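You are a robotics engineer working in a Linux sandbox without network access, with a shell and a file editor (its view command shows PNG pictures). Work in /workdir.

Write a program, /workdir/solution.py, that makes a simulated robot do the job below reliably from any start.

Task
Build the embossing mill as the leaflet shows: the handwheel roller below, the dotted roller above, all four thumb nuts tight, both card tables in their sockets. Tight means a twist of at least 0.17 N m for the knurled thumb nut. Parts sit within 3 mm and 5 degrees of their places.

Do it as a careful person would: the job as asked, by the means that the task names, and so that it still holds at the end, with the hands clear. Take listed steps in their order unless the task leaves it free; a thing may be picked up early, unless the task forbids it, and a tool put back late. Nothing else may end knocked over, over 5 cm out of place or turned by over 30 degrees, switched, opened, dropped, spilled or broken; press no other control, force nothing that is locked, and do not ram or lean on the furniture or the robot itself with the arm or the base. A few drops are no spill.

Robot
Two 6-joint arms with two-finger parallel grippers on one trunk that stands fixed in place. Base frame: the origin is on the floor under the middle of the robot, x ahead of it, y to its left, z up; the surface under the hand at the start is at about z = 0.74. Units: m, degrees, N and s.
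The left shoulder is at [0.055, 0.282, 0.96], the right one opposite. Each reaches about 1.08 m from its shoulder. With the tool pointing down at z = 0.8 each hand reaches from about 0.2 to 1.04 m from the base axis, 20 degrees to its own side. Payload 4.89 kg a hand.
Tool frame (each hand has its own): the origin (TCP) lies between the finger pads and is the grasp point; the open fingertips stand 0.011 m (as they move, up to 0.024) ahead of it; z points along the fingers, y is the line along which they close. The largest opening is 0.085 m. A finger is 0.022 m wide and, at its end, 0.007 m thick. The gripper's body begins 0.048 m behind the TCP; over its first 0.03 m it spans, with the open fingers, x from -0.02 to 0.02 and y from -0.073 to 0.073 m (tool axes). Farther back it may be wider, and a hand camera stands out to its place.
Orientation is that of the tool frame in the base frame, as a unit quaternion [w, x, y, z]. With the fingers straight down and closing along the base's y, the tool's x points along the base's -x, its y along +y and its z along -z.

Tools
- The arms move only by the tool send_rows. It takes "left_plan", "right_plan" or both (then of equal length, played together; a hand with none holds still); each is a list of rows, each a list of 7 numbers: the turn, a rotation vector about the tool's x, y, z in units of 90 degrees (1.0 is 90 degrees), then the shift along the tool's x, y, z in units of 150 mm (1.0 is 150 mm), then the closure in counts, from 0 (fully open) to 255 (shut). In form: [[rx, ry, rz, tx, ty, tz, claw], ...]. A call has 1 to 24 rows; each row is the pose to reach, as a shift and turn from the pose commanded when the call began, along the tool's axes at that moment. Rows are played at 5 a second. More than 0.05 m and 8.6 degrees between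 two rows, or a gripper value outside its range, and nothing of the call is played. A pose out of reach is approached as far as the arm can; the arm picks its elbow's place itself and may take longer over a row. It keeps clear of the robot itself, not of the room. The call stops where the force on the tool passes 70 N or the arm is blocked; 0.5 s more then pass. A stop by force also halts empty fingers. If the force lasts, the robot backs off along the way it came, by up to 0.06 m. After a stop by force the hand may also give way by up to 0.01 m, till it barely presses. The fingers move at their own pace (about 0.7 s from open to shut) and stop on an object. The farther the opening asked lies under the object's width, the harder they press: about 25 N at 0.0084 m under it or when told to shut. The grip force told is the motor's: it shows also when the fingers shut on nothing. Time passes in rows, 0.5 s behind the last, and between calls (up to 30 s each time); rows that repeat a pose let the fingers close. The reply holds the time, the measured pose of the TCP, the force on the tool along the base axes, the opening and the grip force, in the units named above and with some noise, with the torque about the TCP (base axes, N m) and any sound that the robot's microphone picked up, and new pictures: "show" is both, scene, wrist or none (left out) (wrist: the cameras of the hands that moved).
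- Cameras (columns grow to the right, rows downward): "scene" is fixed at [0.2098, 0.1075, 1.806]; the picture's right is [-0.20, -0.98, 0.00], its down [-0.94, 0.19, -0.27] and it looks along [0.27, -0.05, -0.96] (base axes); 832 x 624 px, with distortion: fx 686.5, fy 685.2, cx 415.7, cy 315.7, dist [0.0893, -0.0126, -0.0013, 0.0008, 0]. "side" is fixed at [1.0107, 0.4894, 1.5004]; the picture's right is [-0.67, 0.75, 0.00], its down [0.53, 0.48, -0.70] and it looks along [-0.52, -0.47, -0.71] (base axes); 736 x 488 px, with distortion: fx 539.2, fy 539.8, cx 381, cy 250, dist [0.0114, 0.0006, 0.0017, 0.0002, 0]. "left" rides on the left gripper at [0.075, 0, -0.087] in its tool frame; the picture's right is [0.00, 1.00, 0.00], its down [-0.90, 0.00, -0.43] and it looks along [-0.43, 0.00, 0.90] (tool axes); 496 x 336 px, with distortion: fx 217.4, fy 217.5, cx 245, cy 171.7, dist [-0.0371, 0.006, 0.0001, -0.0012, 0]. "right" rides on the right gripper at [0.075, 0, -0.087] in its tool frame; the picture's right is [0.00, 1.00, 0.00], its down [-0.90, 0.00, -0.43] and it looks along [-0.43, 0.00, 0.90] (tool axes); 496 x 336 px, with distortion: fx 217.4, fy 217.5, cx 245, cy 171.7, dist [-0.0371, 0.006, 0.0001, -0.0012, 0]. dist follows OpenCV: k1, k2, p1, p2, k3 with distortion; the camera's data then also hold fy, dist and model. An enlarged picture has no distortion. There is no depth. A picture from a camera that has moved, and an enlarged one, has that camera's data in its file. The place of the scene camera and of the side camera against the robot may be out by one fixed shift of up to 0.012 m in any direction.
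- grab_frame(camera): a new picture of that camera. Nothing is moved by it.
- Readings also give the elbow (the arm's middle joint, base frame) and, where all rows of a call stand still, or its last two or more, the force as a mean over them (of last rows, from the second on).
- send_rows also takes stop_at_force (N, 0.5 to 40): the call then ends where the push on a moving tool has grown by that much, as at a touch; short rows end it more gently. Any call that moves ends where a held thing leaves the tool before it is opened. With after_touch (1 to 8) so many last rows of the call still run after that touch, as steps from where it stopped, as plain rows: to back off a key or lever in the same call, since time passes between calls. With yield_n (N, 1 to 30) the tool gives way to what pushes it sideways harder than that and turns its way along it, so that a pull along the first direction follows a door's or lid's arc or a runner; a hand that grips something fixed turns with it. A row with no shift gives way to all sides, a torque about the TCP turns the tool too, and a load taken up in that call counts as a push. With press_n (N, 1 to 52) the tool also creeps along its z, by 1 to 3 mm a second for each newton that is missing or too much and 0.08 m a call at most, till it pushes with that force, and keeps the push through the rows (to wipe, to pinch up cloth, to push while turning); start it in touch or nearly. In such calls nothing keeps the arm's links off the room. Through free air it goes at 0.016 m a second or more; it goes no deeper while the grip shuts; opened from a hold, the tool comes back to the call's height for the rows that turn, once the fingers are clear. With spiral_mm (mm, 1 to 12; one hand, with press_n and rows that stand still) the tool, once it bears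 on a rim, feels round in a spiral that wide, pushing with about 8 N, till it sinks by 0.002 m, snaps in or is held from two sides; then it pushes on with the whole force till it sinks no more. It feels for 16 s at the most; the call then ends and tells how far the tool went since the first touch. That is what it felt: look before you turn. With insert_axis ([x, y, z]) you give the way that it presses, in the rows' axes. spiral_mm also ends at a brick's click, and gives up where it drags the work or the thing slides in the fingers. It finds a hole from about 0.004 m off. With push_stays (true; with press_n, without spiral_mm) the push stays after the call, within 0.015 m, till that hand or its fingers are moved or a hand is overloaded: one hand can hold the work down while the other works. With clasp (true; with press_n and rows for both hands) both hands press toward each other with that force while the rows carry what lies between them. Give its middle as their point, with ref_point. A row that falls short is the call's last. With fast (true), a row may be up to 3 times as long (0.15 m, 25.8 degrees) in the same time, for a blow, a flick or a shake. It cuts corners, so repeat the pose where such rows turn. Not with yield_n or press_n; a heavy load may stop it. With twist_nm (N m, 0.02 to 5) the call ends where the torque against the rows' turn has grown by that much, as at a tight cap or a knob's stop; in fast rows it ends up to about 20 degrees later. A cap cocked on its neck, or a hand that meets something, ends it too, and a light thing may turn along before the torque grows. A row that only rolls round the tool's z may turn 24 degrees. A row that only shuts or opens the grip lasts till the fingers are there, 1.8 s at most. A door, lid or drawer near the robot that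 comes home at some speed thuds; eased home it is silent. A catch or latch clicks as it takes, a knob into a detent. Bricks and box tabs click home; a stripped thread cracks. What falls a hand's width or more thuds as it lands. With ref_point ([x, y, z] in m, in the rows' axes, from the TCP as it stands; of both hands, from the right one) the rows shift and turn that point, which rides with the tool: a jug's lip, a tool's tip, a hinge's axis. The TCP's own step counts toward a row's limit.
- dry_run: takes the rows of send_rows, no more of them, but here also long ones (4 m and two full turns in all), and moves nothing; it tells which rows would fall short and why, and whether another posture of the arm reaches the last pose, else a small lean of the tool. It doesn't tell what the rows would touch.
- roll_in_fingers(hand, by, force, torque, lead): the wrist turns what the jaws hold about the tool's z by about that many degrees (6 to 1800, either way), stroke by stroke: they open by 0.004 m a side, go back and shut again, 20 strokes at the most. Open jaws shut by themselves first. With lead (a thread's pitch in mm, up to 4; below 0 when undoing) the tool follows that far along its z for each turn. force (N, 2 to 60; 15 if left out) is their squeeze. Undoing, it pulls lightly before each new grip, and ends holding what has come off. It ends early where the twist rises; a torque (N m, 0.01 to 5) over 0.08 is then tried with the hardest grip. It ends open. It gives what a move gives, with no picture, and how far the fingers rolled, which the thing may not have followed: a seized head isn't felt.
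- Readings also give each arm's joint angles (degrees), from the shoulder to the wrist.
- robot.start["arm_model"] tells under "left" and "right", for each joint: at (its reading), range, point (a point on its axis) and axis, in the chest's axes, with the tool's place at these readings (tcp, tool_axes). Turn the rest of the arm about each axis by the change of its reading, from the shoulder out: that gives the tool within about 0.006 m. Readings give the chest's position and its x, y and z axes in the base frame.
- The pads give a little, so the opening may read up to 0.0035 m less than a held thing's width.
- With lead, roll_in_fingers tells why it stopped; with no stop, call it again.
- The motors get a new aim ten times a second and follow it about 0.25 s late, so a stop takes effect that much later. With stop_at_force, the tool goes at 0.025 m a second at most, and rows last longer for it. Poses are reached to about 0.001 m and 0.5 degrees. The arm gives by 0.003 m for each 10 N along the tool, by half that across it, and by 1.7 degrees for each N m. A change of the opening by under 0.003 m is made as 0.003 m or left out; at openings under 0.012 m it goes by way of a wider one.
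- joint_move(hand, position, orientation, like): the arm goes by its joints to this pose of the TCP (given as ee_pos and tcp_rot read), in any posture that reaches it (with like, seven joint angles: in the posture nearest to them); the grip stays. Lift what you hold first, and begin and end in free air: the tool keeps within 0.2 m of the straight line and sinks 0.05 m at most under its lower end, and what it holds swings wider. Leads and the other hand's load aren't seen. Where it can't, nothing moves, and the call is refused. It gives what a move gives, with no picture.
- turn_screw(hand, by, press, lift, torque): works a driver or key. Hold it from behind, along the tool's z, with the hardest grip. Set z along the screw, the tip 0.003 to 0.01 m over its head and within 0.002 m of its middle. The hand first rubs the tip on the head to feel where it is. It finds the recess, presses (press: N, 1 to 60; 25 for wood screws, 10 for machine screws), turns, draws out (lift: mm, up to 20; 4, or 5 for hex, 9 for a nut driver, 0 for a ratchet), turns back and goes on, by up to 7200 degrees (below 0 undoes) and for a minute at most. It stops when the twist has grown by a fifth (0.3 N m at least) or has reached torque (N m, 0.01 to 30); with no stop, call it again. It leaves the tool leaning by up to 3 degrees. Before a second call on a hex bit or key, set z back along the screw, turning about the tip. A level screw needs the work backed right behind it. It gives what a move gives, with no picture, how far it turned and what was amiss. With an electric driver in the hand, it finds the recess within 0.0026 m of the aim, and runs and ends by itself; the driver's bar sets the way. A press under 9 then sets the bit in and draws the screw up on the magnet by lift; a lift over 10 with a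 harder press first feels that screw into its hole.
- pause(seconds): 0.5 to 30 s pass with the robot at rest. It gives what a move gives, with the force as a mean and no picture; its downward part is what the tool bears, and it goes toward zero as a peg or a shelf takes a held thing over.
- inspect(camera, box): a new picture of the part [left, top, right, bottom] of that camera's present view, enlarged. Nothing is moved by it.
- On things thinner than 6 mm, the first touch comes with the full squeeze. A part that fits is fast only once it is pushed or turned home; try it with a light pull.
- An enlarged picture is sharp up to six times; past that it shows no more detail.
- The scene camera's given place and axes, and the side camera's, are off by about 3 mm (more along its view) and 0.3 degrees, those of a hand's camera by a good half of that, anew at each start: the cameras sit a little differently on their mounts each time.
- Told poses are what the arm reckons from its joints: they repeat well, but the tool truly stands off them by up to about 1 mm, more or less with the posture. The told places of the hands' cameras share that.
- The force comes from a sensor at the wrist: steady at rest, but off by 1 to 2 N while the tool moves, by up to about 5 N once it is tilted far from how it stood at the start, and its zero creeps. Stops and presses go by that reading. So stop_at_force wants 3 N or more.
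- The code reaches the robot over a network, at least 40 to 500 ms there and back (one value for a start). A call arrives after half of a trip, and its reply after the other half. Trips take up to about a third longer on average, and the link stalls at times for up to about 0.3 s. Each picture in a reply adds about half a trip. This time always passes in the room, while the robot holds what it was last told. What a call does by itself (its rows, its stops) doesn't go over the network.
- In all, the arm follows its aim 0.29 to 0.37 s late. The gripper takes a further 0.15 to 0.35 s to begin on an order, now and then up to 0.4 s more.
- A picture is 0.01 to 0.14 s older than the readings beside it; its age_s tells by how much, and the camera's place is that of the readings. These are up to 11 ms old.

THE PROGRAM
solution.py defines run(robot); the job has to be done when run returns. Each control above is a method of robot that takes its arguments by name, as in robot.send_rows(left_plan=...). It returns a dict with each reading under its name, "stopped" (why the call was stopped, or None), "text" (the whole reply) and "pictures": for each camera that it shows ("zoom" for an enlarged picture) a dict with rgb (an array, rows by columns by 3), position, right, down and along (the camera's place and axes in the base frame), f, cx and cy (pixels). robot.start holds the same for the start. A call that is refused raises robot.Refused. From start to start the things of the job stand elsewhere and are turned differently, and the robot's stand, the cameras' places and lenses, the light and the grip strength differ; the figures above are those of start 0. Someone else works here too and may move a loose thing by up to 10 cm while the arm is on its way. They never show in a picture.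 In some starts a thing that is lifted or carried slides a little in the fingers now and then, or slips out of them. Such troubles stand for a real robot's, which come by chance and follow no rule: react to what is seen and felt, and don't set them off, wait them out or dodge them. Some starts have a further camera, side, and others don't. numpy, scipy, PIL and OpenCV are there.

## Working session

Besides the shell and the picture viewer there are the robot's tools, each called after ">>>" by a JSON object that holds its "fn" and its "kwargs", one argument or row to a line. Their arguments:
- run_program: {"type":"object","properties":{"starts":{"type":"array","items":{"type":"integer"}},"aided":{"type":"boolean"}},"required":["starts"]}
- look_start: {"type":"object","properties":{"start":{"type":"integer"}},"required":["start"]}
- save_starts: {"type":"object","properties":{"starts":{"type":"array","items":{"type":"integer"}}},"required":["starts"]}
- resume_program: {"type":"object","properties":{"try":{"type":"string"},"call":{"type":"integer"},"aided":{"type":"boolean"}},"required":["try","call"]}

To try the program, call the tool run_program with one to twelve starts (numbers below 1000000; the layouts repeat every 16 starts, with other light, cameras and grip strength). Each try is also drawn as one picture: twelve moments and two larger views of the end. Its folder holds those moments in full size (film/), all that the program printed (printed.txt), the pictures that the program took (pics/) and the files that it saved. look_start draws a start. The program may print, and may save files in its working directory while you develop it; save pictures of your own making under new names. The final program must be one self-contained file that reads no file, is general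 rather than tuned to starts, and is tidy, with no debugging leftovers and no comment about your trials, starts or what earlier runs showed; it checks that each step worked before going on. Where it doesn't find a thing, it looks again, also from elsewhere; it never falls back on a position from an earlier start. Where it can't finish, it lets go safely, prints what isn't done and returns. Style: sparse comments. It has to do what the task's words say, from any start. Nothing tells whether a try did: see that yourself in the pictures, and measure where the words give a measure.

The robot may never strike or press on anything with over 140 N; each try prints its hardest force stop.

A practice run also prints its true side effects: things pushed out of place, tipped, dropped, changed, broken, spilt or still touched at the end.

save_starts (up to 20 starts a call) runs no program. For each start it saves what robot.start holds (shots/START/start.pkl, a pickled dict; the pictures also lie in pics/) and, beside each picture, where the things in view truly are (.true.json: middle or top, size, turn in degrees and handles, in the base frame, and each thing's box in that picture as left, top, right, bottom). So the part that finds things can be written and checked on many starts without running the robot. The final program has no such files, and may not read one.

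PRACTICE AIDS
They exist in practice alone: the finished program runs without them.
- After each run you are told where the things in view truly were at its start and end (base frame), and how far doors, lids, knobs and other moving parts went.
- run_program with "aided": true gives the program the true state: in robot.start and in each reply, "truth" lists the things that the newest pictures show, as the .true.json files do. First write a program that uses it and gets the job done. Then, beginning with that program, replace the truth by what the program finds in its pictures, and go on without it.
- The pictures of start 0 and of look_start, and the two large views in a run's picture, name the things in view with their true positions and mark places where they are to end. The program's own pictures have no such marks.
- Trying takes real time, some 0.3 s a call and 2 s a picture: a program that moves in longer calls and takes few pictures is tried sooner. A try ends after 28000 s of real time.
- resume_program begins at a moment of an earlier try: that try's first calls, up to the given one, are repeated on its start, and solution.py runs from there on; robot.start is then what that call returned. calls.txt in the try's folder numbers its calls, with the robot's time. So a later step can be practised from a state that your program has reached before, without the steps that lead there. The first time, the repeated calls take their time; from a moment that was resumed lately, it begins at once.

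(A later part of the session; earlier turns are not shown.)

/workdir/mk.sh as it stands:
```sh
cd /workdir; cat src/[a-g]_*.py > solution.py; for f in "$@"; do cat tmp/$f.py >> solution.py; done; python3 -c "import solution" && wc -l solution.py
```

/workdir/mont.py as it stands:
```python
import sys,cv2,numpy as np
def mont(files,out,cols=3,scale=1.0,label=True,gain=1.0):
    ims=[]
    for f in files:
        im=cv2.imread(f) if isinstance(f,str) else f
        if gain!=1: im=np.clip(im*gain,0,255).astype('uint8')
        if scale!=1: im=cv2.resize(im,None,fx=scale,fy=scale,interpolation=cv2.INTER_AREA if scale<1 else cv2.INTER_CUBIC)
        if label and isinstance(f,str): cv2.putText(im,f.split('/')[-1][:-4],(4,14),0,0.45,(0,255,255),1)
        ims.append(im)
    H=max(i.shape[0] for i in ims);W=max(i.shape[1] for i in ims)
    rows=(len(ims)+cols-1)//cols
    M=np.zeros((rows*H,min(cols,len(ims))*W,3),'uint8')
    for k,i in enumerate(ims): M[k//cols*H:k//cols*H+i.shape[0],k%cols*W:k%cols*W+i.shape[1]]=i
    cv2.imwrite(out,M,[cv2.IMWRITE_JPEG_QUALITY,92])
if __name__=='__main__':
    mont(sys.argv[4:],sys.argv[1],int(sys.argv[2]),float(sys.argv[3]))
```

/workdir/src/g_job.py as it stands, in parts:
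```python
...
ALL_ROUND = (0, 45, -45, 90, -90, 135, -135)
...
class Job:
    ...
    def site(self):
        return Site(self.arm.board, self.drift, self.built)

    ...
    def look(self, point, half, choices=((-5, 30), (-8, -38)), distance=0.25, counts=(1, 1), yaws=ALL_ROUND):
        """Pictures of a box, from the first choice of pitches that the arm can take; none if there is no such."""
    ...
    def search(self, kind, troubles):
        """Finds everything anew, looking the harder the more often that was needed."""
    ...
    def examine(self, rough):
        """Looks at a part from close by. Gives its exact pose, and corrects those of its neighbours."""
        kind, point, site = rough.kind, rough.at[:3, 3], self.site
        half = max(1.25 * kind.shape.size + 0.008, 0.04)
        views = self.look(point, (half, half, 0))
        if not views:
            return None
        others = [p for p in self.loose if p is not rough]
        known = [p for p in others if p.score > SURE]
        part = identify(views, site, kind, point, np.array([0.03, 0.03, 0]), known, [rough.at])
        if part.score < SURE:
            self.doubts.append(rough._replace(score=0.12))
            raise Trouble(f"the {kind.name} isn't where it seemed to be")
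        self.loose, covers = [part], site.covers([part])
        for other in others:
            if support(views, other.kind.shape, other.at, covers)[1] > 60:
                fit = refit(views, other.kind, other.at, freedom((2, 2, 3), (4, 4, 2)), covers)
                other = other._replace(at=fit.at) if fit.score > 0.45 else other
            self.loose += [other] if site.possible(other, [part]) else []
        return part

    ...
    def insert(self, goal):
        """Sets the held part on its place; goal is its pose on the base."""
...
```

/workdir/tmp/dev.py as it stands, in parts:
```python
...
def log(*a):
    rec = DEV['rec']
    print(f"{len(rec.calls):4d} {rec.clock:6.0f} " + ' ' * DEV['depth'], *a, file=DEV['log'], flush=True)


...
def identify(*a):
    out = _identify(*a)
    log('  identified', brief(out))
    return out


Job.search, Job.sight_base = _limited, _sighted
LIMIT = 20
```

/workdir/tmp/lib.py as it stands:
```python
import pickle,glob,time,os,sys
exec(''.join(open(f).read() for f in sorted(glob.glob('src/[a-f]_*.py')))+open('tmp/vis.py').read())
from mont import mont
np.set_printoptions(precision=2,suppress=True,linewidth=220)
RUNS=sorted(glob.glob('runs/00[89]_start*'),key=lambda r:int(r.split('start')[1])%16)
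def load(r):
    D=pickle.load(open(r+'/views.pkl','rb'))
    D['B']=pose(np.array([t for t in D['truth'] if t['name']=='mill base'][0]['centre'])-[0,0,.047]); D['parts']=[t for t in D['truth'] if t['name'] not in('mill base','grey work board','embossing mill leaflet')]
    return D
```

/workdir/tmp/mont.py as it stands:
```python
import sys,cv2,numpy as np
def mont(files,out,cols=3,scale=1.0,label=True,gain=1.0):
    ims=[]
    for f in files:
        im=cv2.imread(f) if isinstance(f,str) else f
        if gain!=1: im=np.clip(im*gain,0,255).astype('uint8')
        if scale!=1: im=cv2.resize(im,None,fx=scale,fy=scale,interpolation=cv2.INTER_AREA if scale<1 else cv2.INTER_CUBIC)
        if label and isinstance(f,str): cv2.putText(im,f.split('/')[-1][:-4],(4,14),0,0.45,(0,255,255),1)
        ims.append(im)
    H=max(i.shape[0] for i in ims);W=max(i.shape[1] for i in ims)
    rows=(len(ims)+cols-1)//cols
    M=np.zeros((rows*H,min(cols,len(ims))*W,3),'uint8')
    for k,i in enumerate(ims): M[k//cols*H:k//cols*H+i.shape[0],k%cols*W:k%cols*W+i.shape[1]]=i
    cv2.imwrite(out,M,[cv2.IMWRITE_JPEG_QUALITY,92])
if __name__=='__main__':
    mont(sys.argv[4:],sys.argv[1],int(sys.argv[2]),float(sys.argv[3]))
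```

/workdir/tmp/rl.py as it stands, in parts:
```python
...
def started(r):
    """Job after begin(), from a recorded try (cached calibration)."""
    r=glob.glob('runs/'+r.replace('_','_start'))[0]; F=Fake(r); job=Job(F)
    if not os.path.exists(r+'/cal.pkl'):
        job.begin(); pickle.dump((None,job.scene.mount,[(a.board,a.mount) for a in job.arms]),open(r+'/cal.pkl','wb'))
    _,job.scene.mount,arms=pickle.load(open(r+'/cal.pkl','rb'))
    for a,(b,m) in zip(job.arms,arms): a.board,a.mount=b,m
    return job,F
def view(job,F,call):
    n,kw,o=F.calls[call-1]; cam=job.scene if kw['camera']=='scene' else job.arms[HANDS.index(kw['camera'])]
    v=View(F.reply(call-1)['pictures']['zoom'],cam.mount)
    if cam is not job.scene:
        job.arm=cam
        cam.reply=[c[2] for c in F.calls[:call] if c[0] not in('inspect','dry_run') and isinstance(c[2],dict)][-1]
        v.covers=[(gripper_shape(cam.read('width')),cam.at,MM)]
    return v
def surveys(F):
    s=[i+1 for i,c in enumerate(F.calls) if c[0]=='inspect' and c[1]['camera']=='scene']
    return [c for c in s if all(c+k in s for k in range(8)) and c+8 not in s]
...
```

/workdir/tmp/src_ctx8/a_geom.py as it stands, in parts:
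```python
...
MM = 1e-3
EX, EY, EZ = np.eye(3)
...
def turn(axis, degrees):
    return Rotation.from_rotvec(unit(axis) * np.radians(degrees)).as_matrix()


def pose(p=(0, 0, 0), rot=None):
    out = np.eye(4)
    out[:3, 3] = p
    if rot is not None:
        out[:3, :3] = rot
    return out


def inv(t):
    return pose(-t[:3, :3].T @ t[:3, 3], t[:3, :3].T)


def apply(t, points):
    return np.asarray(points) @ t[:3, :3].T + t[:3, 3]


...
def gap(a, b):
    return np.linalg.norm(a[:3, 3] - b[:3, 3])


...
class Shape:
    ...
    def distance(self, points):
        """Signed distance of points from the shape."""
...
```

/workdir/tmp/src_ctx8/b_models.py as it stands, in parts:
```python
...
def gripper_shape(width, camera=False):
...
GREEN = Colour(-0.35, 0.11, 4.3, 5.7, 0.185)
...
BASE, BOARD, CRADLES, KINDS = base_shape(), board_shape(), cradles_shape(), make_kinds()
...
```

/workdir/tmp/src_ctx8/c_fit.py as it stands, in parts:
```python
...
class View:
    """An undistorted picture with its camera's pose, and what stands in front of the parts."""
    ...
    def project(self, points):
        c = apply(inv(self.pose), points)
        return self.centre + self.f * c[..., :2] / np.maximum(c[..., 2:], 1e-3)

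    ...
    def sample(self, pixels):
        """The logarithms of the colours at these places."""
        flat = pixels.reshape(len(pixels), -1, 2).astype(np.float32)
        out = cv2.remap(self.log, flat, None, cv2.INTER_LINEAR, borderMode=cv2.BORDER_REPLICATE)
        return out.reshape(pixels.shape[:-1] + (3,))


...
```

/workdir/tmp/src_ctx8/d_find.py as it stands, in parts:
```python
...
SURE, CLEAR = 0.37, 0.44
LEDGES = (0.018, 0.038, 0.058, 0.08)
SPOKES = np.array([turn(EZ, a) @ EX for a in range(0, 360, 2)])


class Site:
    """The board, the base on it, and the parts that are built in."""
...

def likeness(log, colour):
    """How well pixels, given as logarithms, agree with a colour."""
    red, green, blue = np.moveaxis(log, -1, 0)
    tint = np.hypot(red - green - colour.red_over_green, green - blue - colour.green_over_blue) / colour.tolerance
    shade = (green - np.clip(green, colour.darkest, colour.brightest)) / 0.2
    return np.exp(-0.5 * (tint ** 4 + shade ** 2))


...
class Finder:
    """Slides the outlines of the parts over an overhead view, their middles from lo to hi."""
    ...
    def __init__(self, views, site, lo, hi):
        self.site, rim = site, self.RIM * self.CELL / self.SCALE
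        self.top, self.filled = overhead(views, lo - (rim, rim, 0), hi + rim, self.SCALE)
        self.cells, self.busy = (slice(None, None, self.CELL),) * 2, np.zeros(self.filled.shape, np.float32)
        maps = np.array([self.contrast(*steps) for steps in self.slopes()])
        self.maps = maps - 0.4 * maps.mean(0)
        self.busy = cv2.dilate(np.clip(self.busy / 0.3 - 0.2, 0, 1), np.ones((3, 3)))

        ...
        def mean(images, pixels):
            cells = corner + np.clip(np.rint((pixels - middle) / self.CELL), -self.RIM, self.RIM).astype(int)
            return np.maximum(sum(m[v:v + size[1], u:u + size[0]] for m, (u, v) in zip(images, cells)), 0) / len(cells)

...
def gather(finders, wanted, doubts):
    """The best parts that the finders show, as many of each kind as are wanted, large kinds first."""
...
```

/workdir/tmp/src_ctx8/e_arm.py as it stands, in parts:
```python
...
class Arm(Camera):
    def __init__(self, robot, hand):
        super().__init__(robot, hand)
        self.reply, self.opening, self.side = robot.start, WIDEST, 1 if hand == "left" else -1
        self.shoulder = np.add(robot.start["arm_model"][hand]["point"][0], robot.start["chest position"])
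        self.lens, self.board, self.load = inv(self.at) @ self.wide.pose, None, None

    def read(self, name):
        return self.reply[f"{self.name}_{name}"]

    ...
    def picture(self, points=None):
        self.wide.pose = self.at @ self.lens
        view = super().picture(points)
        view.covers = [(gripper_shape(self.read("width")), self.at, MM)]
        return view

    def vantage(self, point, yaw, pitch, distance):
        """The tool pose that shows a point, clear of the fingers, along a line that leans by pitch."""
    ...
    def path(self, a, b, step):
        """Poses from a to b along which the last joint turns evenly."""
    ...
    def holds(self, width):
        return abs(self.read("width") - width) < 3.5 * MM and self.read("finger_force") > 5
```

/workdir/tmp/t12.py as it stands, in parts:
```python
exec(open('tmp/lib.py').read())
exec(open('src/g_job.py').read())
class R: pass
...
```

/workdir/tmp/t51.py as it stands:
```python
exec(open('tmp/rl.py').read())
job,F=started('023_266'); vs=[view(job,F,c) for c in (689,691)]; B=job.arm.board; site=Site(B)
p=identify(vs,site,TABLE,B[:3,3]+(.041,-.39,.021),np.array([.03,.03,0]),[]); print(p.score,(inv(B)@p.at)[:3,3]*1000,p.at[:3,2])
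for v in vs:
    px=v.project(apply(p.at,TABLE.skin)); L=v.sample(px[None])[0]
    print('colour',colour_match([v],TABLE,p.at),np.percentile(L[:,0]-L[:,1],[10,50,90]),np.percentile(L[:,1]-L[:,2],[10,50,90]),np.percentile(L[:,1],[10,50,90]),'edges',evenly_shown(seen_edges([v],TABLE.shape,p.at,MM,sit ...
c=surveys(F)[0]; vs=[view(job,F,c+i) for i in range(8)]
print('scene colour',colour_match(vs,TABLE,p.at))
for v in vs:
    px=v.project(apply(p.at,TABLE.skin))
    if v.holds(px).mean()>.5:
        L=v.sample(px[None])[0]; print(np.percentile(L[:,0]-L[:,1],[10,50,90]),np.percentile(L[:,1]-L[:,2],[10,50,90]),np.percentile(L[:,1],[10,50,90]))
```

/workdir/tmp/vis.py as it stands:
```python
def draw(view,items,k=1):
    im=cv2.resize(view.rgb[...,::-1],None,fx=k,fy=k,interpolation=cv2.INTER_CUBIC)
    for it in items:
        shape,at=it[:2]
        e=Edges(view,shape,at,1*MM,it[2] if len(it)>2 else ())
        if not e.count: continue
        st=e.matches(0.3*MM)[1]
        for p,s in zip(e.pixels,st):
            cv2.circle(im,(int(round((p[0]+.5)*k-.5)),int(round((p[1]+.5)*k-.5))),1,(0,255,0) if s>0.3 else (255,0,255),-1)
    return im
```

```bash
cd /workdir && python3 - <<'E'
p='src/d_find.py'; s=open(p).read()
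s=s.replace('''SPOKES = np.array([turn(EZ, a) @ EX for a in range(0, 360, 2)])
''','''SPOKES = np.array([turn(EZ, a) @ EX for a in range(0, 360, 2)])
BARE_BOARD = np.array([p for p in np.mgrid[-220:101:7, -375:376:7, 0:1].reshape(3, -1).T * MM if BASE.distance(p[None]) > 0.012])
''')
s=s.replace('''def likeness(log, colour):
''','''def balance(view, board, usual=(0, 0, 0)):
    """Takes the light's tint, as the grey board shows it nearby, out of a view. Gives the mean tint."""
    pixels = view.project(apply(board, BARE_BOARD))
    shown = view.sample(pixels[None])[0] - (-0.02, 0, 0.01)
    tints = shown - shown[:, 1:2]
    grey = view.holds(pixels) & (np.hypot(tints[:, 0], 0.7 * tints[:, 2]) < 0.21)
    cells = (np.argwhere(np.ones((8, 8)))[:, ::-1] + 0.5) / 8 * view.size
    nearby = tints[grey][np.argsort(cdist(cells, pixels[grey]))[:, :500]]
    field = np.float32([np.median([*some, *[usual] * 15], axis=0) for some in nearby])
    for k in (0, 2):
        view.log[..., k] -= cv2.resize(field[:, k].reshape(8, 8), view.size)
    return field.mean(0)


def likeness(log, colour):
''')
s=s.replace('''BARE_BOARD = np.array([p for p in np.mgrid[-220:101:7, -375:376:7, 0:1].reshape(3, -1).T * MM if BASE.distance(p[None]) > 0.012])
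''','''BOARD_GRID = np.mgrid[-220:101:7, -375:376:7, 0:1].reshape(3, -1).T * MM
''').replace("apply(board, BARE_BOARD)","apply(board, BOARD_GRID[BASE.distance(BOARD_GRID) > 0.012])")
s=s.replace('''        self.cells, self.busy = (slice''','''        balance(self.top, site.board)
        self.cells, self.busy = (slice''')
open(p,'w').write(s)
p='src/e_arm.py'; s=open(p).read()
s=s.replace('''        view.covers = [(gripper_shape(self.read("width")), self.at, MM)]
''','''        view.covers = [(gripper_shape(self.read("width")), self.at, MM)]
        if self.board is not None:
            self.tint = balance(view, self.board, self.tint)
''').replace('''        self.lens, self.board, self.load = inv(self.at) @ self.wide.pose, None, None
''','''        self.lens, self.board, self.load, self.tint = inv(self.at) @ self.wide.pose, None, None, np.zeros(3)
''')
open(p,'w').write(s)
p='tmp/rl.py'; s=open(p).read()
s=s.replace('''        v.covers=[(gripper_shape(cam.read('width')),cam.at,MM)]
''','''        v.covers=[(gripper_shape(cam.read('width')),cam.at,MM)]
        cam.tint=balance(v,cam.board,cam.tint)
''')
open(p,'w').write(s)
E
python3 tmp/t51.py 2>&1 | head; cat tmp/t18.py | head -30
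cat > tmp/t54.py <<'E'
"""the first scene survey with and without white balance"""
exec(open('tmp/rl.py').read())
_b=balance
for r in sys.argv[1:]:
    job,F=started(r); c=surveys(F)[0]; vs=[view(job,F,c+i) for i in range(8)]; B=job.arms[0].board; site=Site(B); mid=B[:3,3]+(-.045,0,.012); half=np.array([.23,.49,0]); res=[]
    for balance in (lambda *a:0,_b):
        t0=time.time(); res.append(gather([Finder(vs,site,mid-half,mid+half)],{k:len(k.slots) for k in KINDS},[]))
    s=''
    for p in res[1]:
        q=[q for q in res[0] if q.kind is p.kind and gap(p.at,q.at)<.01]
        s+=f"{p.kind.name[:2]}{p.score:.2f}"+(f"({p.score-q[0].score:+.2f}) " if q and abs(p.score-q[0].score)>.02 else ' ' if q else f"NEW{(inv(B)@p.at)[:2,3]*1000} ")
    print(r,s,f"{time.time()-t0:.0f}s",flush=True)
E
export OMP_NUM_THREADS=1; (python3 tmp/t54.py 023_266 023_252 023_256 023_258 023_260 2>&1 | tail -5) & python3 tmp/t54.py 022_248 021_242 021_244 023_262 023_264 2>&1 | tail -5; wait
```

```text
0.60963916481316 [  44.49 -393.7    20.73] [ 0.01 -0.24  0.97]
colour 1.0 [0.04 0.05 0.07] [0.11 0.13 0.16] [5.   5.32 5.34] edges 0.6372403415022833 0.6372403415022835
colour 1.0 [0.03 0.05 0.07] [0.09 0.13 0.16] [4.97 5.31 5.35] edges 0.5958385764685985 0.5958385764685983
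scene colour 0.80282813
[0.11 0.13 0.15] [0.21 0.25 0.29] [4.96 5.24 5.36]
"""survey test: true vs false candidates"""
import pickle,glob,time,os,sys,json
exec(''.join(open(f).read() for f in sorted(glob.glob('src/[a-d]_*.py')))+open('tmp/vis.py').read())
np.set_printoptions(precision=2,suppress=True,linewidth=220)
NAME={'lower block':'lower bearing block','thumb nut':'knurled thumb nut'}
exec(open('tmp/replay.py').read())
def truth(n): return json.load(open(f'shots/{n%16}/pics/000_scene.true.json'))['things']
def cases():
    for r in sorted(glob.glob('runs/00[89]_start*'),key=lambda r:int(r.split('start')[1])%16):
        def f(r=r):
            D=pickle.load(open(r+'/views.pkl','rb')); B=pose(np.array([t for t in D['truth'] if t['name']=='mill base'][0]['centre'])-[0,0,.047])
            sb=View(D['sbase']); fr=freedom((7,7,0),(0,0,1)); f=polish([sb],BASE,search([sb],BASE,B,fr),fr)
            vs=[View(D[f's{i}']) for i in range(8)]
            for v in vs: v.pose=shifted(v.pose,B[:3,3]-f[:3,3])
            return vs,B,D['truth']
        yield r[5:],f
    for r in sorted(glob.glob('runs/01[02]_start*')):
        def f(r=r):
            F=Fake(r); s=[i for i,c in enumerate(F.calls) if c[0]=='inspect' and c[1]['camera']=='scene']
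            c=[c for c in s if all(c+k in s for k in range(8)) and c+8 not in s][0]
            T=truth(int(r.split('start')[1])); B=pose(np.array([t for t in T if t['name']=='mill base'][0]['centre'])-[0,0,.047])
            sb=View(F.reply(1)['pictures']['zoom']); fr=freedom((7,7,0),(0,0,1)); f=polish([sb],BASE,search([sb],BASE,B,fr),fr)
            vs=[View(F.reply(c+k)['pictures']['zoom']) for k in range(8)]
            for v in vs: v.pose=shifted(v.pose,B[:3,3]-f[:3,3])
            return vs,B,T
        yield r[5:],f
if __name__=='__main__':
  for name,f in list(cases())[int(sys.argv[1])::int(sys.argv[2])]:
    vs,B,T=f(); b=B[:3,3]; t0=time.time(); DBG.clear()
    F=Finder(vs,Site(B),b+[-.275,-.49,0],b+[.18,.49,0]); P=gather([F],{k:len(k.slots) for k in KINDS},[]); print(name[-5:],round(time.time()-t0),end=' ')
022_248 ha0.57 do0.59 ca0.60 ca0.60 lo0.71 lo0.53 sp0.67 sp0.64 be0.66 be0.52 th0.58 th0.57 th0.52 th0.52  22s
021_242 ha0.46 do0.60 ca0.62 ca0.61 lo0.68 lo0.66 sp0.66 sp0.51 be0.63 be0.52(-0.03) th0.60 th0.59 th0.55 th0.50  21s
021_244 ha0.45 do0.55 ca0.68 ca0.60 lo0.70 lo0.62 sp0.63 sp0.59 be0.67 be0.49 th0.56 th0.55 th0.47 th0.36  26s
023_262 ha0.52 do0.53 ca0.68 ca0.51 lo0.65 lo0.57 sp0.54 sp0.44 be0.62 be0.57 th0.58 th0.54 th0.53 th0.51  26s
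023_264 ha0.55 do0.59 ca0.60 ca0.58 lo0.64 lo0.56 sp0.64 sp0.64 be0.64 be0.57 th0.56 th0.55 th0.52 th0.48  22s
023_266 ha0.45 do0.54 ca0.50 ca0.50(+0.16) lo0.55 lo0.48 sp0.66 sp0.58 be0.65 be0.63 th0.53 th0.47 th0.43 th0.43(-0.03)  23s
023_252 ha0.43 do0.56 ca0.65 ca0.63 lo0.67 lo0.67 sp0.58 sp0.43 be0.66 th0.59 th0.52 th0.49 th0.48 be0.21  23s
023_256 ha0.56 do0.59 ca0.60 ca0.53 lo0.68 lo0.58 sp0.64 sp0.59(-0.02) be0.67 be0.63 th0.54 th0.52 th0.50 th0.47  23s
023_258 ha0.53 do0.55 ca0.63 ca0.55 lo0.70 lo0.65 sp0.57 be0.73 be0.70 th0.56 th0.55 th0.53 th0.43 sp0.32  24s
023_260 ha0.48 do0.58 ca0.65 ca0.63 lo0.69 lo0.65 sp0.58 sp0.54 be0.63 be0.57 th0.61 th0.58 th0.51 th0.43  20s
```

>>> {"fn": "save_starts", "kwargs": {
  "starts": [300,301,302,303,304,305,306,307,308,309,310,311,312,313,314,315,316,317,318,319]
}}

```text
shots/300: start.pkl, pics/000_scene.true.json, pics/000_right.true.json, pics/000_left.true.json, pics/000_side.true.json
shots/301: start.pkl, pics/000_scene.true.json, pics/000_right.true.json, pics/000_left.true.json, pics/000_side.true.json
shots/302: start.pkl, pics/000_scene.true.json, pics/000_right.true.json, pics/000_left.true.json, pics/000_side.true.json
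shots/303: start.pkl, pics/000_scene.true.json, pics/000_right.true.json, pics/000_left.true.json, pics/000_side.true.json
shots/304: start.pkl, pics/000_scene.true.json, pics/000_right.true.json, pics/000_left.true.json, pics/000_side.true.json
shots/305: start.pkl, pics/000_scene.true.json, pics/000_right.true.json, pics/000_left.true.json, pics/000_side.true.json
shots/306: start.pkl, pics/000_scene.true.json, pics/000_right.true.json, pics/000_left.true.json, pics/000_side.true.json
shots/307: start.pkl, pics/000_scene.true.json, pics/000_right.true.json, pics/000_left.true.json, pics/000_side.true.json
shots/308: start.pkl, pics/000_scene.true.json, pics/000_right.true.json, pics/000_left.true.json, pics/000_side.true.json
shots/309: start.pkl, pics/000_scene.true.json, pics/000_right.true.json, pics/000_left.true.json, pics/000_side.true.json
shots/310: start.pkl, pics/000_scene.true.json, pics/000_right.true.json, pics/000_left.true.json, pics/000_side.true.json
shots/311: start.pkl, pics/000_scene.true.json, pics/000_right.true.json, pics/000_left.true.json, pics/000_side.true.json
shots/312: start.pkl, pics/000_scene.true.json, pics/000_right.true.json, pics/000_left.true.json, pics/000_side.true.json
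shots/313: start.pkl, pics/000_scene.true.json, pics/000_right.true.json, pics/000_left.true.json, pics/000_side.true.json
shots/314: start.pkl, pics/000_scene.true.json, pics/000_right.true.json, pics/000_left.true.json, pics/000_side.true.json
shots/315: start.pkl, pics/000_scene.true.json, pics/000_right.true.json, pics/000_left.true.json, pics/000_side.true.json
shots/316: start.pkl, pics/000_scene.true.json, pics/000_right.true.json, pics/000_left.true.json, pics/000_side.true.json
shots/317: start.pkl, pics/000_scene.true.json, pics/000_right.true.json, pics/000_left.true.json, pics/000_side.true.json
shots/318: start.pkl, pics/000_scene.true.json, pics/000_right.true.json, pics/000_left.true.json, pics/000_side.true.json
shots/319: start.pkl, pics/000_scene.true.json, pics/000_right.true.json, pics/000_left.true.json, pics/000_side.true.json
```

>>> {"fn": "save_starts", "kwargs": {
  "starts": [320,321,322,323,324,325,326,327,328,329,330,331,332,333,334,335,336,337,338,339]
}}

```text
shots/320: start.pkl, pics/000_scene.true.json, pics/000_right.true.json, pics/000_left.true.json, pics/000_side.true.json
shots/321: start.pkl, pics/000_scene.true.json, pics/000_right.true.json, pics/000_left.true.json, pics/000_side.true.json
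shots/322: start.pkl, pics/000_scene.true.json, pics/000_right.true.json, pics/000_left.true.json, pics/000_side.true.json
shots/323: start.pkl, pics/000_scene.true.json, pics/000_right.true.json, pics/000_left.true.json, pics/000_side.true.json
shots/324: start.pkl, pics/000_scene.true.json, pics/000_right.true.json, pics/000_left.true.json, pics/000_side.true.json
shots/325: start.pkl, pics/000_scene.true.json, pics/000_right.true.json, pics/000_left.true.json, pics/000_side.true.json
shots/326: start.pkl, pics/000_scene.true.json, pics/000_right.true.json, pics/000_left.true.json, pics/000_side.true.json
shots/327: start.pkl, pics/000_scene.true.json, pics/000_right.true.json, pics/000_left.true.json, pics/000_side.true.json
shots/328: start.pkl, pics/000_scene.true.json, pics/000_right.true.json, pics/000_left.true.json, pics/000_side.true.json
shots/329: start.pkl, pics/000_scene.true.json, pics/000_right.true.json, pics/000_left.true.json, pics/000_side.true.json
shots/330: start.pkl, pics/000_scene.true.json, pics/000_right.true.json, pics/000_left.true.json, pics/000_side.true.json
shots/331: start.pkl, pics/000_scene.true.json, pics/000_right.true.json, pics/000_left.true.json, pics/000_side.true.json
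shots/332: start.pkl, pics/000_scene.true.json, pics/000_right.true.json, pics/000_left.true.json, pics/000_side.true.json
shots/333: start.pkl, pics/000_scene.true.json, pics/000_right.true.json, pics/000_left.true.json, pics/000_side.true.json
shots/334: start.pkl, pics/000_scene.true.json, pics/000_right.true.json, pics/000_left.true.json, pics/000_side.true.json
shots/335: start.pkl, pics/000_scene.true.json, pics/000_right.true.json, pics/000_left.true.json, pics/000_side.true.json
shots/336: start.pkl, pics/000_scene.true.json, pics/000_right.true.json, pics/000_left.true.json, pics/000_side.true.json
shots/337: start.pkl, pics/000_scene.true.json, pics/000_right.true.json, pics/000_left.true.json, pics/000_side.true.json
shots/338: start.pkl, pics/000_scene.true.json, pics/000_right.true.json, pics/000_left.true.json, pics/000_side.true.json
shots/339: start.pkl, pics/000_scene.true.json, pics/000_right.true.json, pics/000_left.true.json, pics/000_side.true.json
```

>>> {"fn": "save_starts", "kwargs": {
  "starts": [340,341,342,343,344,345,346,347,348,349,350,351,352,353,354,355,356,357,358,359]
}}

```text
shots/340: start.pkl, pics/000_scene.true.json, pics/000_right.true.json, pics/000_left.true.json, pics/000_side.true.json
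shots/341: start.pkl, pics/000_scene.true.json, pics/000_right.true.json, pics/000_left.true.json, pics/000_side.true.json
shots/342: start.pkl, pics/000_scene.true.json, pics/000_right.true.json, pics/000_left.true.json, pics/000_side.true.json
shots/343: start.pkl, pics/000_scene.true.json, pics/000_right.true.json, pics/000_left.true.json, pics/000_side.true.json
shots/344: start.pkl, pics/000_scene.true.json, pics/000_right.true.json, pics/000_left.true.json, pics/000_side.true.json
shots/345: start.pkl, pics/000_scene.true.json, pics/000_right.true.json, pics/000_left.true.json, pics/000_side.true.json
shots/346: start.pkl, pics/000_scene.true.json, pics/000_right.true.json, pics/000_left.true.json, pics/000_side.true.json
shots/347: start.pkl, pics/000_scene.true.json, pics/000_right.true.json, pics/000_left.true.json, pics/000_side.true.json
shots/348: start.pkl, pics/000_scene.true.json, pics/000_right.true.json, pics/000_left.true.json, pics/000_side.true.json
shots/349: start.pkl, pics/000_scene.true.json, pics/000_right.true.json, pics/000_left.true.json, pics/000_side.true.json
shots/350: start.pkl, pics/000_scene.true.json, pics/000_right.true.json, pics/000_left.true.json, pics/000_side.true.json
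shots/351: start.pkl, pics/000_scene.true.json, pics/000_right.true.json, pics/000_left.true.json, pics/000_side.true.json
shots/352: start.pkl, pics/000_scene.true.json, pics/000_right.true.json, pics/000_left.true.json, pics/000_side.true.json
shots/353: start.pkl, pics/000_scene.true.json, pics/000_right.true.json, pics/000_left.true.json, pics/000_side.true.json
shots/354: start.pkl, pics/000_scene.true.json, pics/000_right.true.json, pics/000_left.true.json, pics/000_side.true.json
shots/355: start.pkl, pics/000_scene.true.json, pics/000_right.true.json, pics/000_left.true.json, pics/000_side.true.json
shots/356: start.pkl, pics/000_scene.true.json, pics/000_right.true.json, pics/000_left.true.json, pics/000_side.true.json
shots/357: start.pkl, pics/000_scene.true.json, pics/000_right.true.json, pics/000_left.true.json, pics/000_side.true.json
shots/358: start.pkl, pics/000_scene.true.json, pics/000_right.true.json, pics/000_left.true.json, pics/000_side.true.json
shots/359: start.pkl, pics/000_scene.true.json, pics/000_right.true.json, pics/000_left.true.json, pics/000_side.true.json
```

>>> {"fn": "save_starts", "kwargs": {
  "starts": [360,361,362,363,364,365,366,367,368,369,370,371,372,373,374,375,376,377,378,379]
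}}

```text
shots/360: start.pkl, pics/000_scene.true.json, pics/000_right.true.json, pics/000_left.true.json, pics/000_side.true.json
shots/361: start.pkl, pics/000_scene.true.json, pics/000_right.true.json, pics/000_left.true.json, pics/000_side.true.json
shots/362: start.pkl, pics/000_scene.true.json, pics/000_right.true.json, pics/000_left.true.json, pics/000_side.true.json
shots/363: start.pkl, pics/000_scene.true.json, pics/000_right.true.json, pics/000_left.true.json, pics/000_side.true.json
shots/364: start.pkl, pics/000_scene.true.json, pics/000_right.true.json, pics/000_left.true.json, pics/000_side.true.json
shots/365: start.pkl, pics/000_scene.true.json, pics/000_right.true.json, pics/000_left.true.json, pics/000_side.true.json
shots/366: start.pkl, pics/000_scene.true.json, pics/000_right.true.json, pics/000_left.true.json, pics/000_side.true.json
shots/367: start.pkl, pics/000_scene.true.json, pics/000_right.true.json, pics/000_left.true.json, pics/000_side.true.json
shots/368: start.pkl, pics/000_scene.true.json, pics/000_right.true.json, pics/000_left.true.json, pics/000_side.true.json
shots/369: start.pkl, pics/000_scene.true.json, pics/000_right.true.json, pics/000_left.true.json, pics/000_side.true.json
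shots/370: start.pkl, pics/000_scene.true.json, pics/000_right.true.json, pics/000_left.true.json, pics/000_side.true.json
shots/371: start.pkl, pics/000_scene.true.json, pics/000_right.true.json, pics/000_left.true.json, pics/000_side.true.json
shots/372: start.pkl, pics/000_scene.true.json, pics/000_right.true.json, pics/000_left.true.json, pics/000_side.true.json
shots/373: start.pkl, pics/000_scene.true.json, pics/000_right.true.json, pics/000_left.true.json, pics/000_side.true.json
shots/374: start.pkl, pics/000_scene.true.json, pics/000_right.true.json, pics/000_left.true.json, pics/000_side.true.json
shots/375: start.pkl, pics/000_scene.true.json, pics/000_right.true.json, pics/000_left.true.json, pics/000_side.true.json
shots/376: start.pkl, pics/000_scene.true.json, pics/000_right.true.json, pics/000_left.true.json, pics/000_side.true.json
shots/377: start.pkl, pics/000_scene.true.json, pics/000_right.true.json, pics/000_left.true.json, pics/000_side.true.json
shots/378: start.pkl, pics/000_scene.true.json, pics/000_right.true.json, pics/000_left.true.json, pics/000_side.true.json
shots/379: start.pkl, pics/000_scene.true.json, pics/000_right.true.json, pics/000_left.true.json, pics/000_side.true.json
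```

```bash
cd /workdir; ls shots/300 shots/300/pics
```

```text
shots/300:
pics
start.pkl

shots/300/pics:
000_left.json
000_left.png
000_left.true.json
000_right.json
000_right.png
000_right.true.json
000_scene.json
000_scene.png
000_scene.true.json
000_side.json
000_side.png
000_side.true.json
```

```bash
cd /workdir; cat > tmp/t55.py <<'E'
"""light across saved starts: board tint and brightness left/right, base colour, part brightness"""
exec(open('tmp/lib.py').read())
import json
NAME={'lower bearing block':'lower block','knurled thumb nut':'thumb nut'}
rows=[]
for d in sorted(glob.glob('shots/*'),key=lambda d:int(d[6:])):
    n=int(d[6:]); S=pickle.load(open(d+'/start.pkl','rb'))
    T=[t for f in glob.glob(d+'/pics/*.true.json') for t in json.load(open(f))['things']]
    base=[t for t in T if t['name']=='mill base']
    if not base: print(n,'no base'); continue
    B=pose(np.array(base[0]['centre'])-[0,0,.047]); row=[n]
    for cam in ('scene','left','right'):
        v=View(S['pictures'][cam])
        for side in (1,-1):
            g=BOARD_GRID[BOARD_GRID[:,1]*side>.12]; px=v.project(apply(B,g)); px=px[v.holds(px)]
            if cam!='scene' and (side>0)!=(cam=='left'): continue
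            if len(px)<200: row+=[np.nan]*3; continue
            L=v.sample(px[None])[0]; L=L[(np.hypot(L[:,0]-L[:,1],.7*(L[:,1]-L[:,2]))<.3)&(L[:,1]>4.35)]
            row+=list(np.median(np.c_[L[:,0]-L[:,1],L[:,1]-L[:,2],L[:,1]],0)) if len(L)>50 else [np.nan]*3
    v=View(S['pictures']['scene']); px=v.project(apply(B,np.mgrid[-.055:.055:.005,-.08:.08:.005,.018:.019].reshape(3,-1).T)); L=v.sample(px[None])[0]
    L=L[(L[:,0]-L[:,1]<-.15)&(L[:,1]-L[:,2]>-.1)]
    row+=list(np.median(np.c_[L[:,0]-L[:,1],L[:,1]-L[:,2],L[:,1]],0))+[(likeness(L,GREEN)>.5).mean()] if len(L)>100 else [np.nan]*4
    rows.append(row)
R=np.array(rows); np.save('tmp/light.npy',R)
names=[f'{c} {q}' for c in ('sceneL','sceneR','left','right','base') for q in ('rg','gb','g')]+['green share']
for k,nm in enumerate(names):
    x=R[:,k+1]; ok=~np.isnan(x); o=np.argsort(x[ok]); ns=R[ok,0][o].astype(int); xs=x[ok][o]
    print(f'{nm:12}',ok.sum(),np.percentile(xs,[0,5,50,95,100]),ns[:3],ns[-3:])
E
python3 tmp/t55.py 2>&1 | tail -25
```

```text
365 no base
sceneL rg    121 [-0.15 -0.07 -0.03  0.02  0.06] [348   3 342] [  2 307 371]
sceneL gb    121 [-0.11 -0.07 -0.02  0.03  0.07] [  3 342  29] [337 371 362]
sceneL g     121 [4.81 4.92 5.07 5.23 5.36] [364 212   4] [314 349 329]
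sceneR rg    121 [-0.15 -0.06 -0.02  0.03  0.06] [348   3 319] [357 307 325]
sceneR gb    121 [-0.09 -0.06 -0.01  0.05  0.08] [351 348 311] [337 309 362]
sceneR g     121 [4.46 4.53 4.69 5.   5.25] [309 212 364] [329  15 311]
left rg      121 [-0.08 -0.07 -0.02  0.03  0.07] [342 349 209] [364   0   1]
left gb      121 [-0.09 -0.07 -0.02  0.04  0.07] [207 214 359] [350   1 371]
left g       121 [4.82 4.88 5.02 5.19 5.29] [363 339 344] [358 353   9]
right rg     121 [-0.09 -0.06 -0.01  0.04  0.05] [352 330 311] [304 334   1]
right gb     121 [-0.12 -0.05  0.    0.06  0.08] [311 347 376] [212  11 338]
right g      121 [4.59 4.7  4.85 5.24 5.32] [ 13 315   2] [201 375 311]
base rg      121 [-0.48 -0.4  -0.35 -0.28 -0.2 ] [348 342 349] [371 325 309]
base gb      121 [0.05 0.06 0.11 0.17 0.2 ] [351  29   3] [357 337 362]
base g       121 [4.64 4.82 5.04 5.2  5.34] [309   0 325] [303  15 314]
green share  121 [0.89 0.99 1.   1.   1.  ] [309   0 325] [  377   379 54321]
```

```bash
cd /workdir && python3 - <<'E'
import re,glob,collections,numpy as np
np.set_printoptions(precision=2,suppress=True,linewidth=200)
S=collections.defaultdict(list)
for f in sorted(glob.glob('runs/02[0-3]_*/log.txt')):
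    kind=None; L=open(f).read().split('\n'); last=[]
    for i,l in enumerate(L):
        m=re.search(r' pick <([a-z ]+) \[.*? s([\d.]+)>',l)
        if m: kind=m.group(1); S['examine',kind].append((float(m.group(2)),f[5:17]))
        m=re.search(r'fit pick s([\d.]+)',l)
        if m and 'TROUBLE' not in L[i+1]: S['pick',kind].append((float(m.group(1)),f[5:17]))
        if ' held [' in l:
            sc=[float(x) for k in L[i-4:i] for x in re.findall(r'fit feel_load s([\d.]+)',k)]
            if sc: S['feel',kind].append((max(sc),f[5:17]))
        if '= seen_in_place True' in l:
            sc=[float(x) for k in L[i-4:i] for x in re.findall(r'fit settled s([\d.]+)',k)]
            if sc: S['placed',kind].append((max(sc),f[5:17]))
        m=re.search(r'fit tighten s([\d.]+)',l)
        if m and 'TROUBLE' not in L[i+1]: S['tighten','nut'].append((float(m.group(1)),f[5:17]))
for k in sorted(S):
    x=sorted(S[k]); print(f'{k[0]:8}{k[1]:18}{len(x):4}',np.percentile([a for a,_ in x],[0,3,10,50]),x[0][1])
E
python3 - <<'E'
import sys; sys.path.insert(0,'/workdir')
from mont import mont
mont([f'/workdir/shots/{n}/pics/000_scene.png' for n in (365,348,371,309,311,329)],'/workdir/tmp/a.jpg',3,.5)
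E
```

```text
examine bearing cap         74 [0.59 0.61 0.63 0.74] 023_start258
examine card table          70 [0.51 0.54 0.55 0.6 ] 021_start247
examine dotted roller       33 [0.53 0.56 0.58 0.63] 023_start256
examine handwheel roller    34 [0.44 0.47 0.49 0.54] 023_start258
examine lower block         77 [0.61 0.66 0.69 0.75] 020_start229
examine spacer block        73 [0.39 0.53 0.59 0.71] 022_start252
examine thumb nut          139 [0.42 0.47 0.51 0.6 ] 022_start241
feel    bearing cap        128 [0.67 0.75 0.77 0.83] 021_start245
feel    card table         125 [0.42 0.48 0.51 0.59] 023_start256
feel    dotted roller       70 [0.5  0.55 0.6  0.68] 022_start248
feel    handwheel roller    71 [0.37 0.49 0.52 0.62] 022_start248
feel    lower block        134 [0.71 0.74 0.76 0.81] 022_start241
feel    spacer block       132 [0.71 0.72 0.76 0.82] 020_start239
feel    thumb nut          252 [0.61 0.73 0.75 0.81] 023_start256
pick    bearing cap         71 [0.45 0.68 0.77 0.84] 021_start247
pick    card table          69 [0.44 0.46 0.5  0.56] 020_start236
pick    dotted roller       33 [0.42 0.53 0.55 0.64] 023_start256
pick    handwheel roller    34 [0.42 0.49 0.52 0.57] 023_start258
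pick    lower block         75 [0.66 0.69 0.76 0.82] 020_start239
pick    spacer block        70 [0.56 0.68 0.71 0.8 ] 022_start253
pick    thumb nut          136 [0.52 0.59 0.63 0.69] 021_start245
placed  bearing cap         60 [0.49 0.62 0.67 0.77] 020_start235
placed  card table          59 [0.52 0.54 0.57 0.63] 023_start264
placed  dotted roller       30 [0.55 0.56 0.59 0.69] 023_start264
placed  handwheel roller    31 [0.47 0.47 0.55 0.64] 022_start248
placed  lower block         62 [0.59 0.76 0.79 0.82] 021_start244
placed  spacer block        61 [0.62 0.67 0.69 0.78] 020_start239
placed  thumb nut          120 [0.58 0.61 0.63 0.69] 023_start256
tighten nut                120 [0.52 0.64 0.66 0.71] 023_start266
```

View /workdir/tmp/a.jpg

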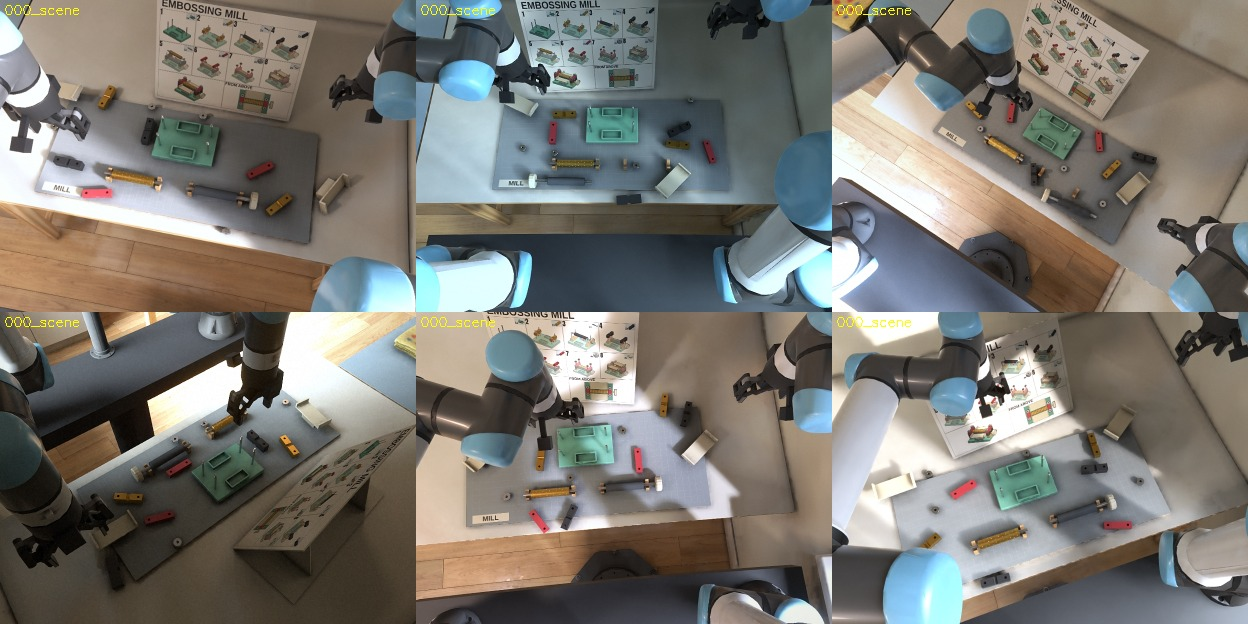

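```bash
cd /workdir && python3 - <<'E'
p='src/g_job.py'; s=open(p).read()
old='''        half = max(1.25 * kind.shape.size + 0.008, 0.04)
        views = self.look(point, (half, half, 0))
        if not views:
            return None
        others = [p for p in self.loose if p is not rough]
        known = [p for p in others if p.score > SURE]
        part = identify(views, site, kind, point, np.array([0.03, 0.03, 0]), known, [rough.at])
        if part.score < SURE:
'''
new='''        half, others = max(1.25 * kind.shape.size + 0.008, 0.04), [p for p in self.loose if p is not rough]
        known = [p for p in others if p.score > SURE]
        for yaws in (ALL_ROUND, ALL_ROUND[3:] + ALL_ROUND[2::-1]):
            views = self.look(point, (half, half, 0), yaws=yaws)
            if not views:
                return None
            part = identify(views, site, kind, point, np.array([0.03, 0.03, 0]), known, [rough.at])
            if not 0.3 < part.score < SURE:
                break
        if part.score < SURE:
'''
assert old in s
open(p,'w').write(s.replace(old,new))
E
sed -i 's/^LIMIT = 20/LIMIT = 10/' tmp/dev.py; ./mk.sh dev; awk 'length>120' src/*.py; rm -rf runs/021_*/pics
```

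```text
1886 solution.py
```

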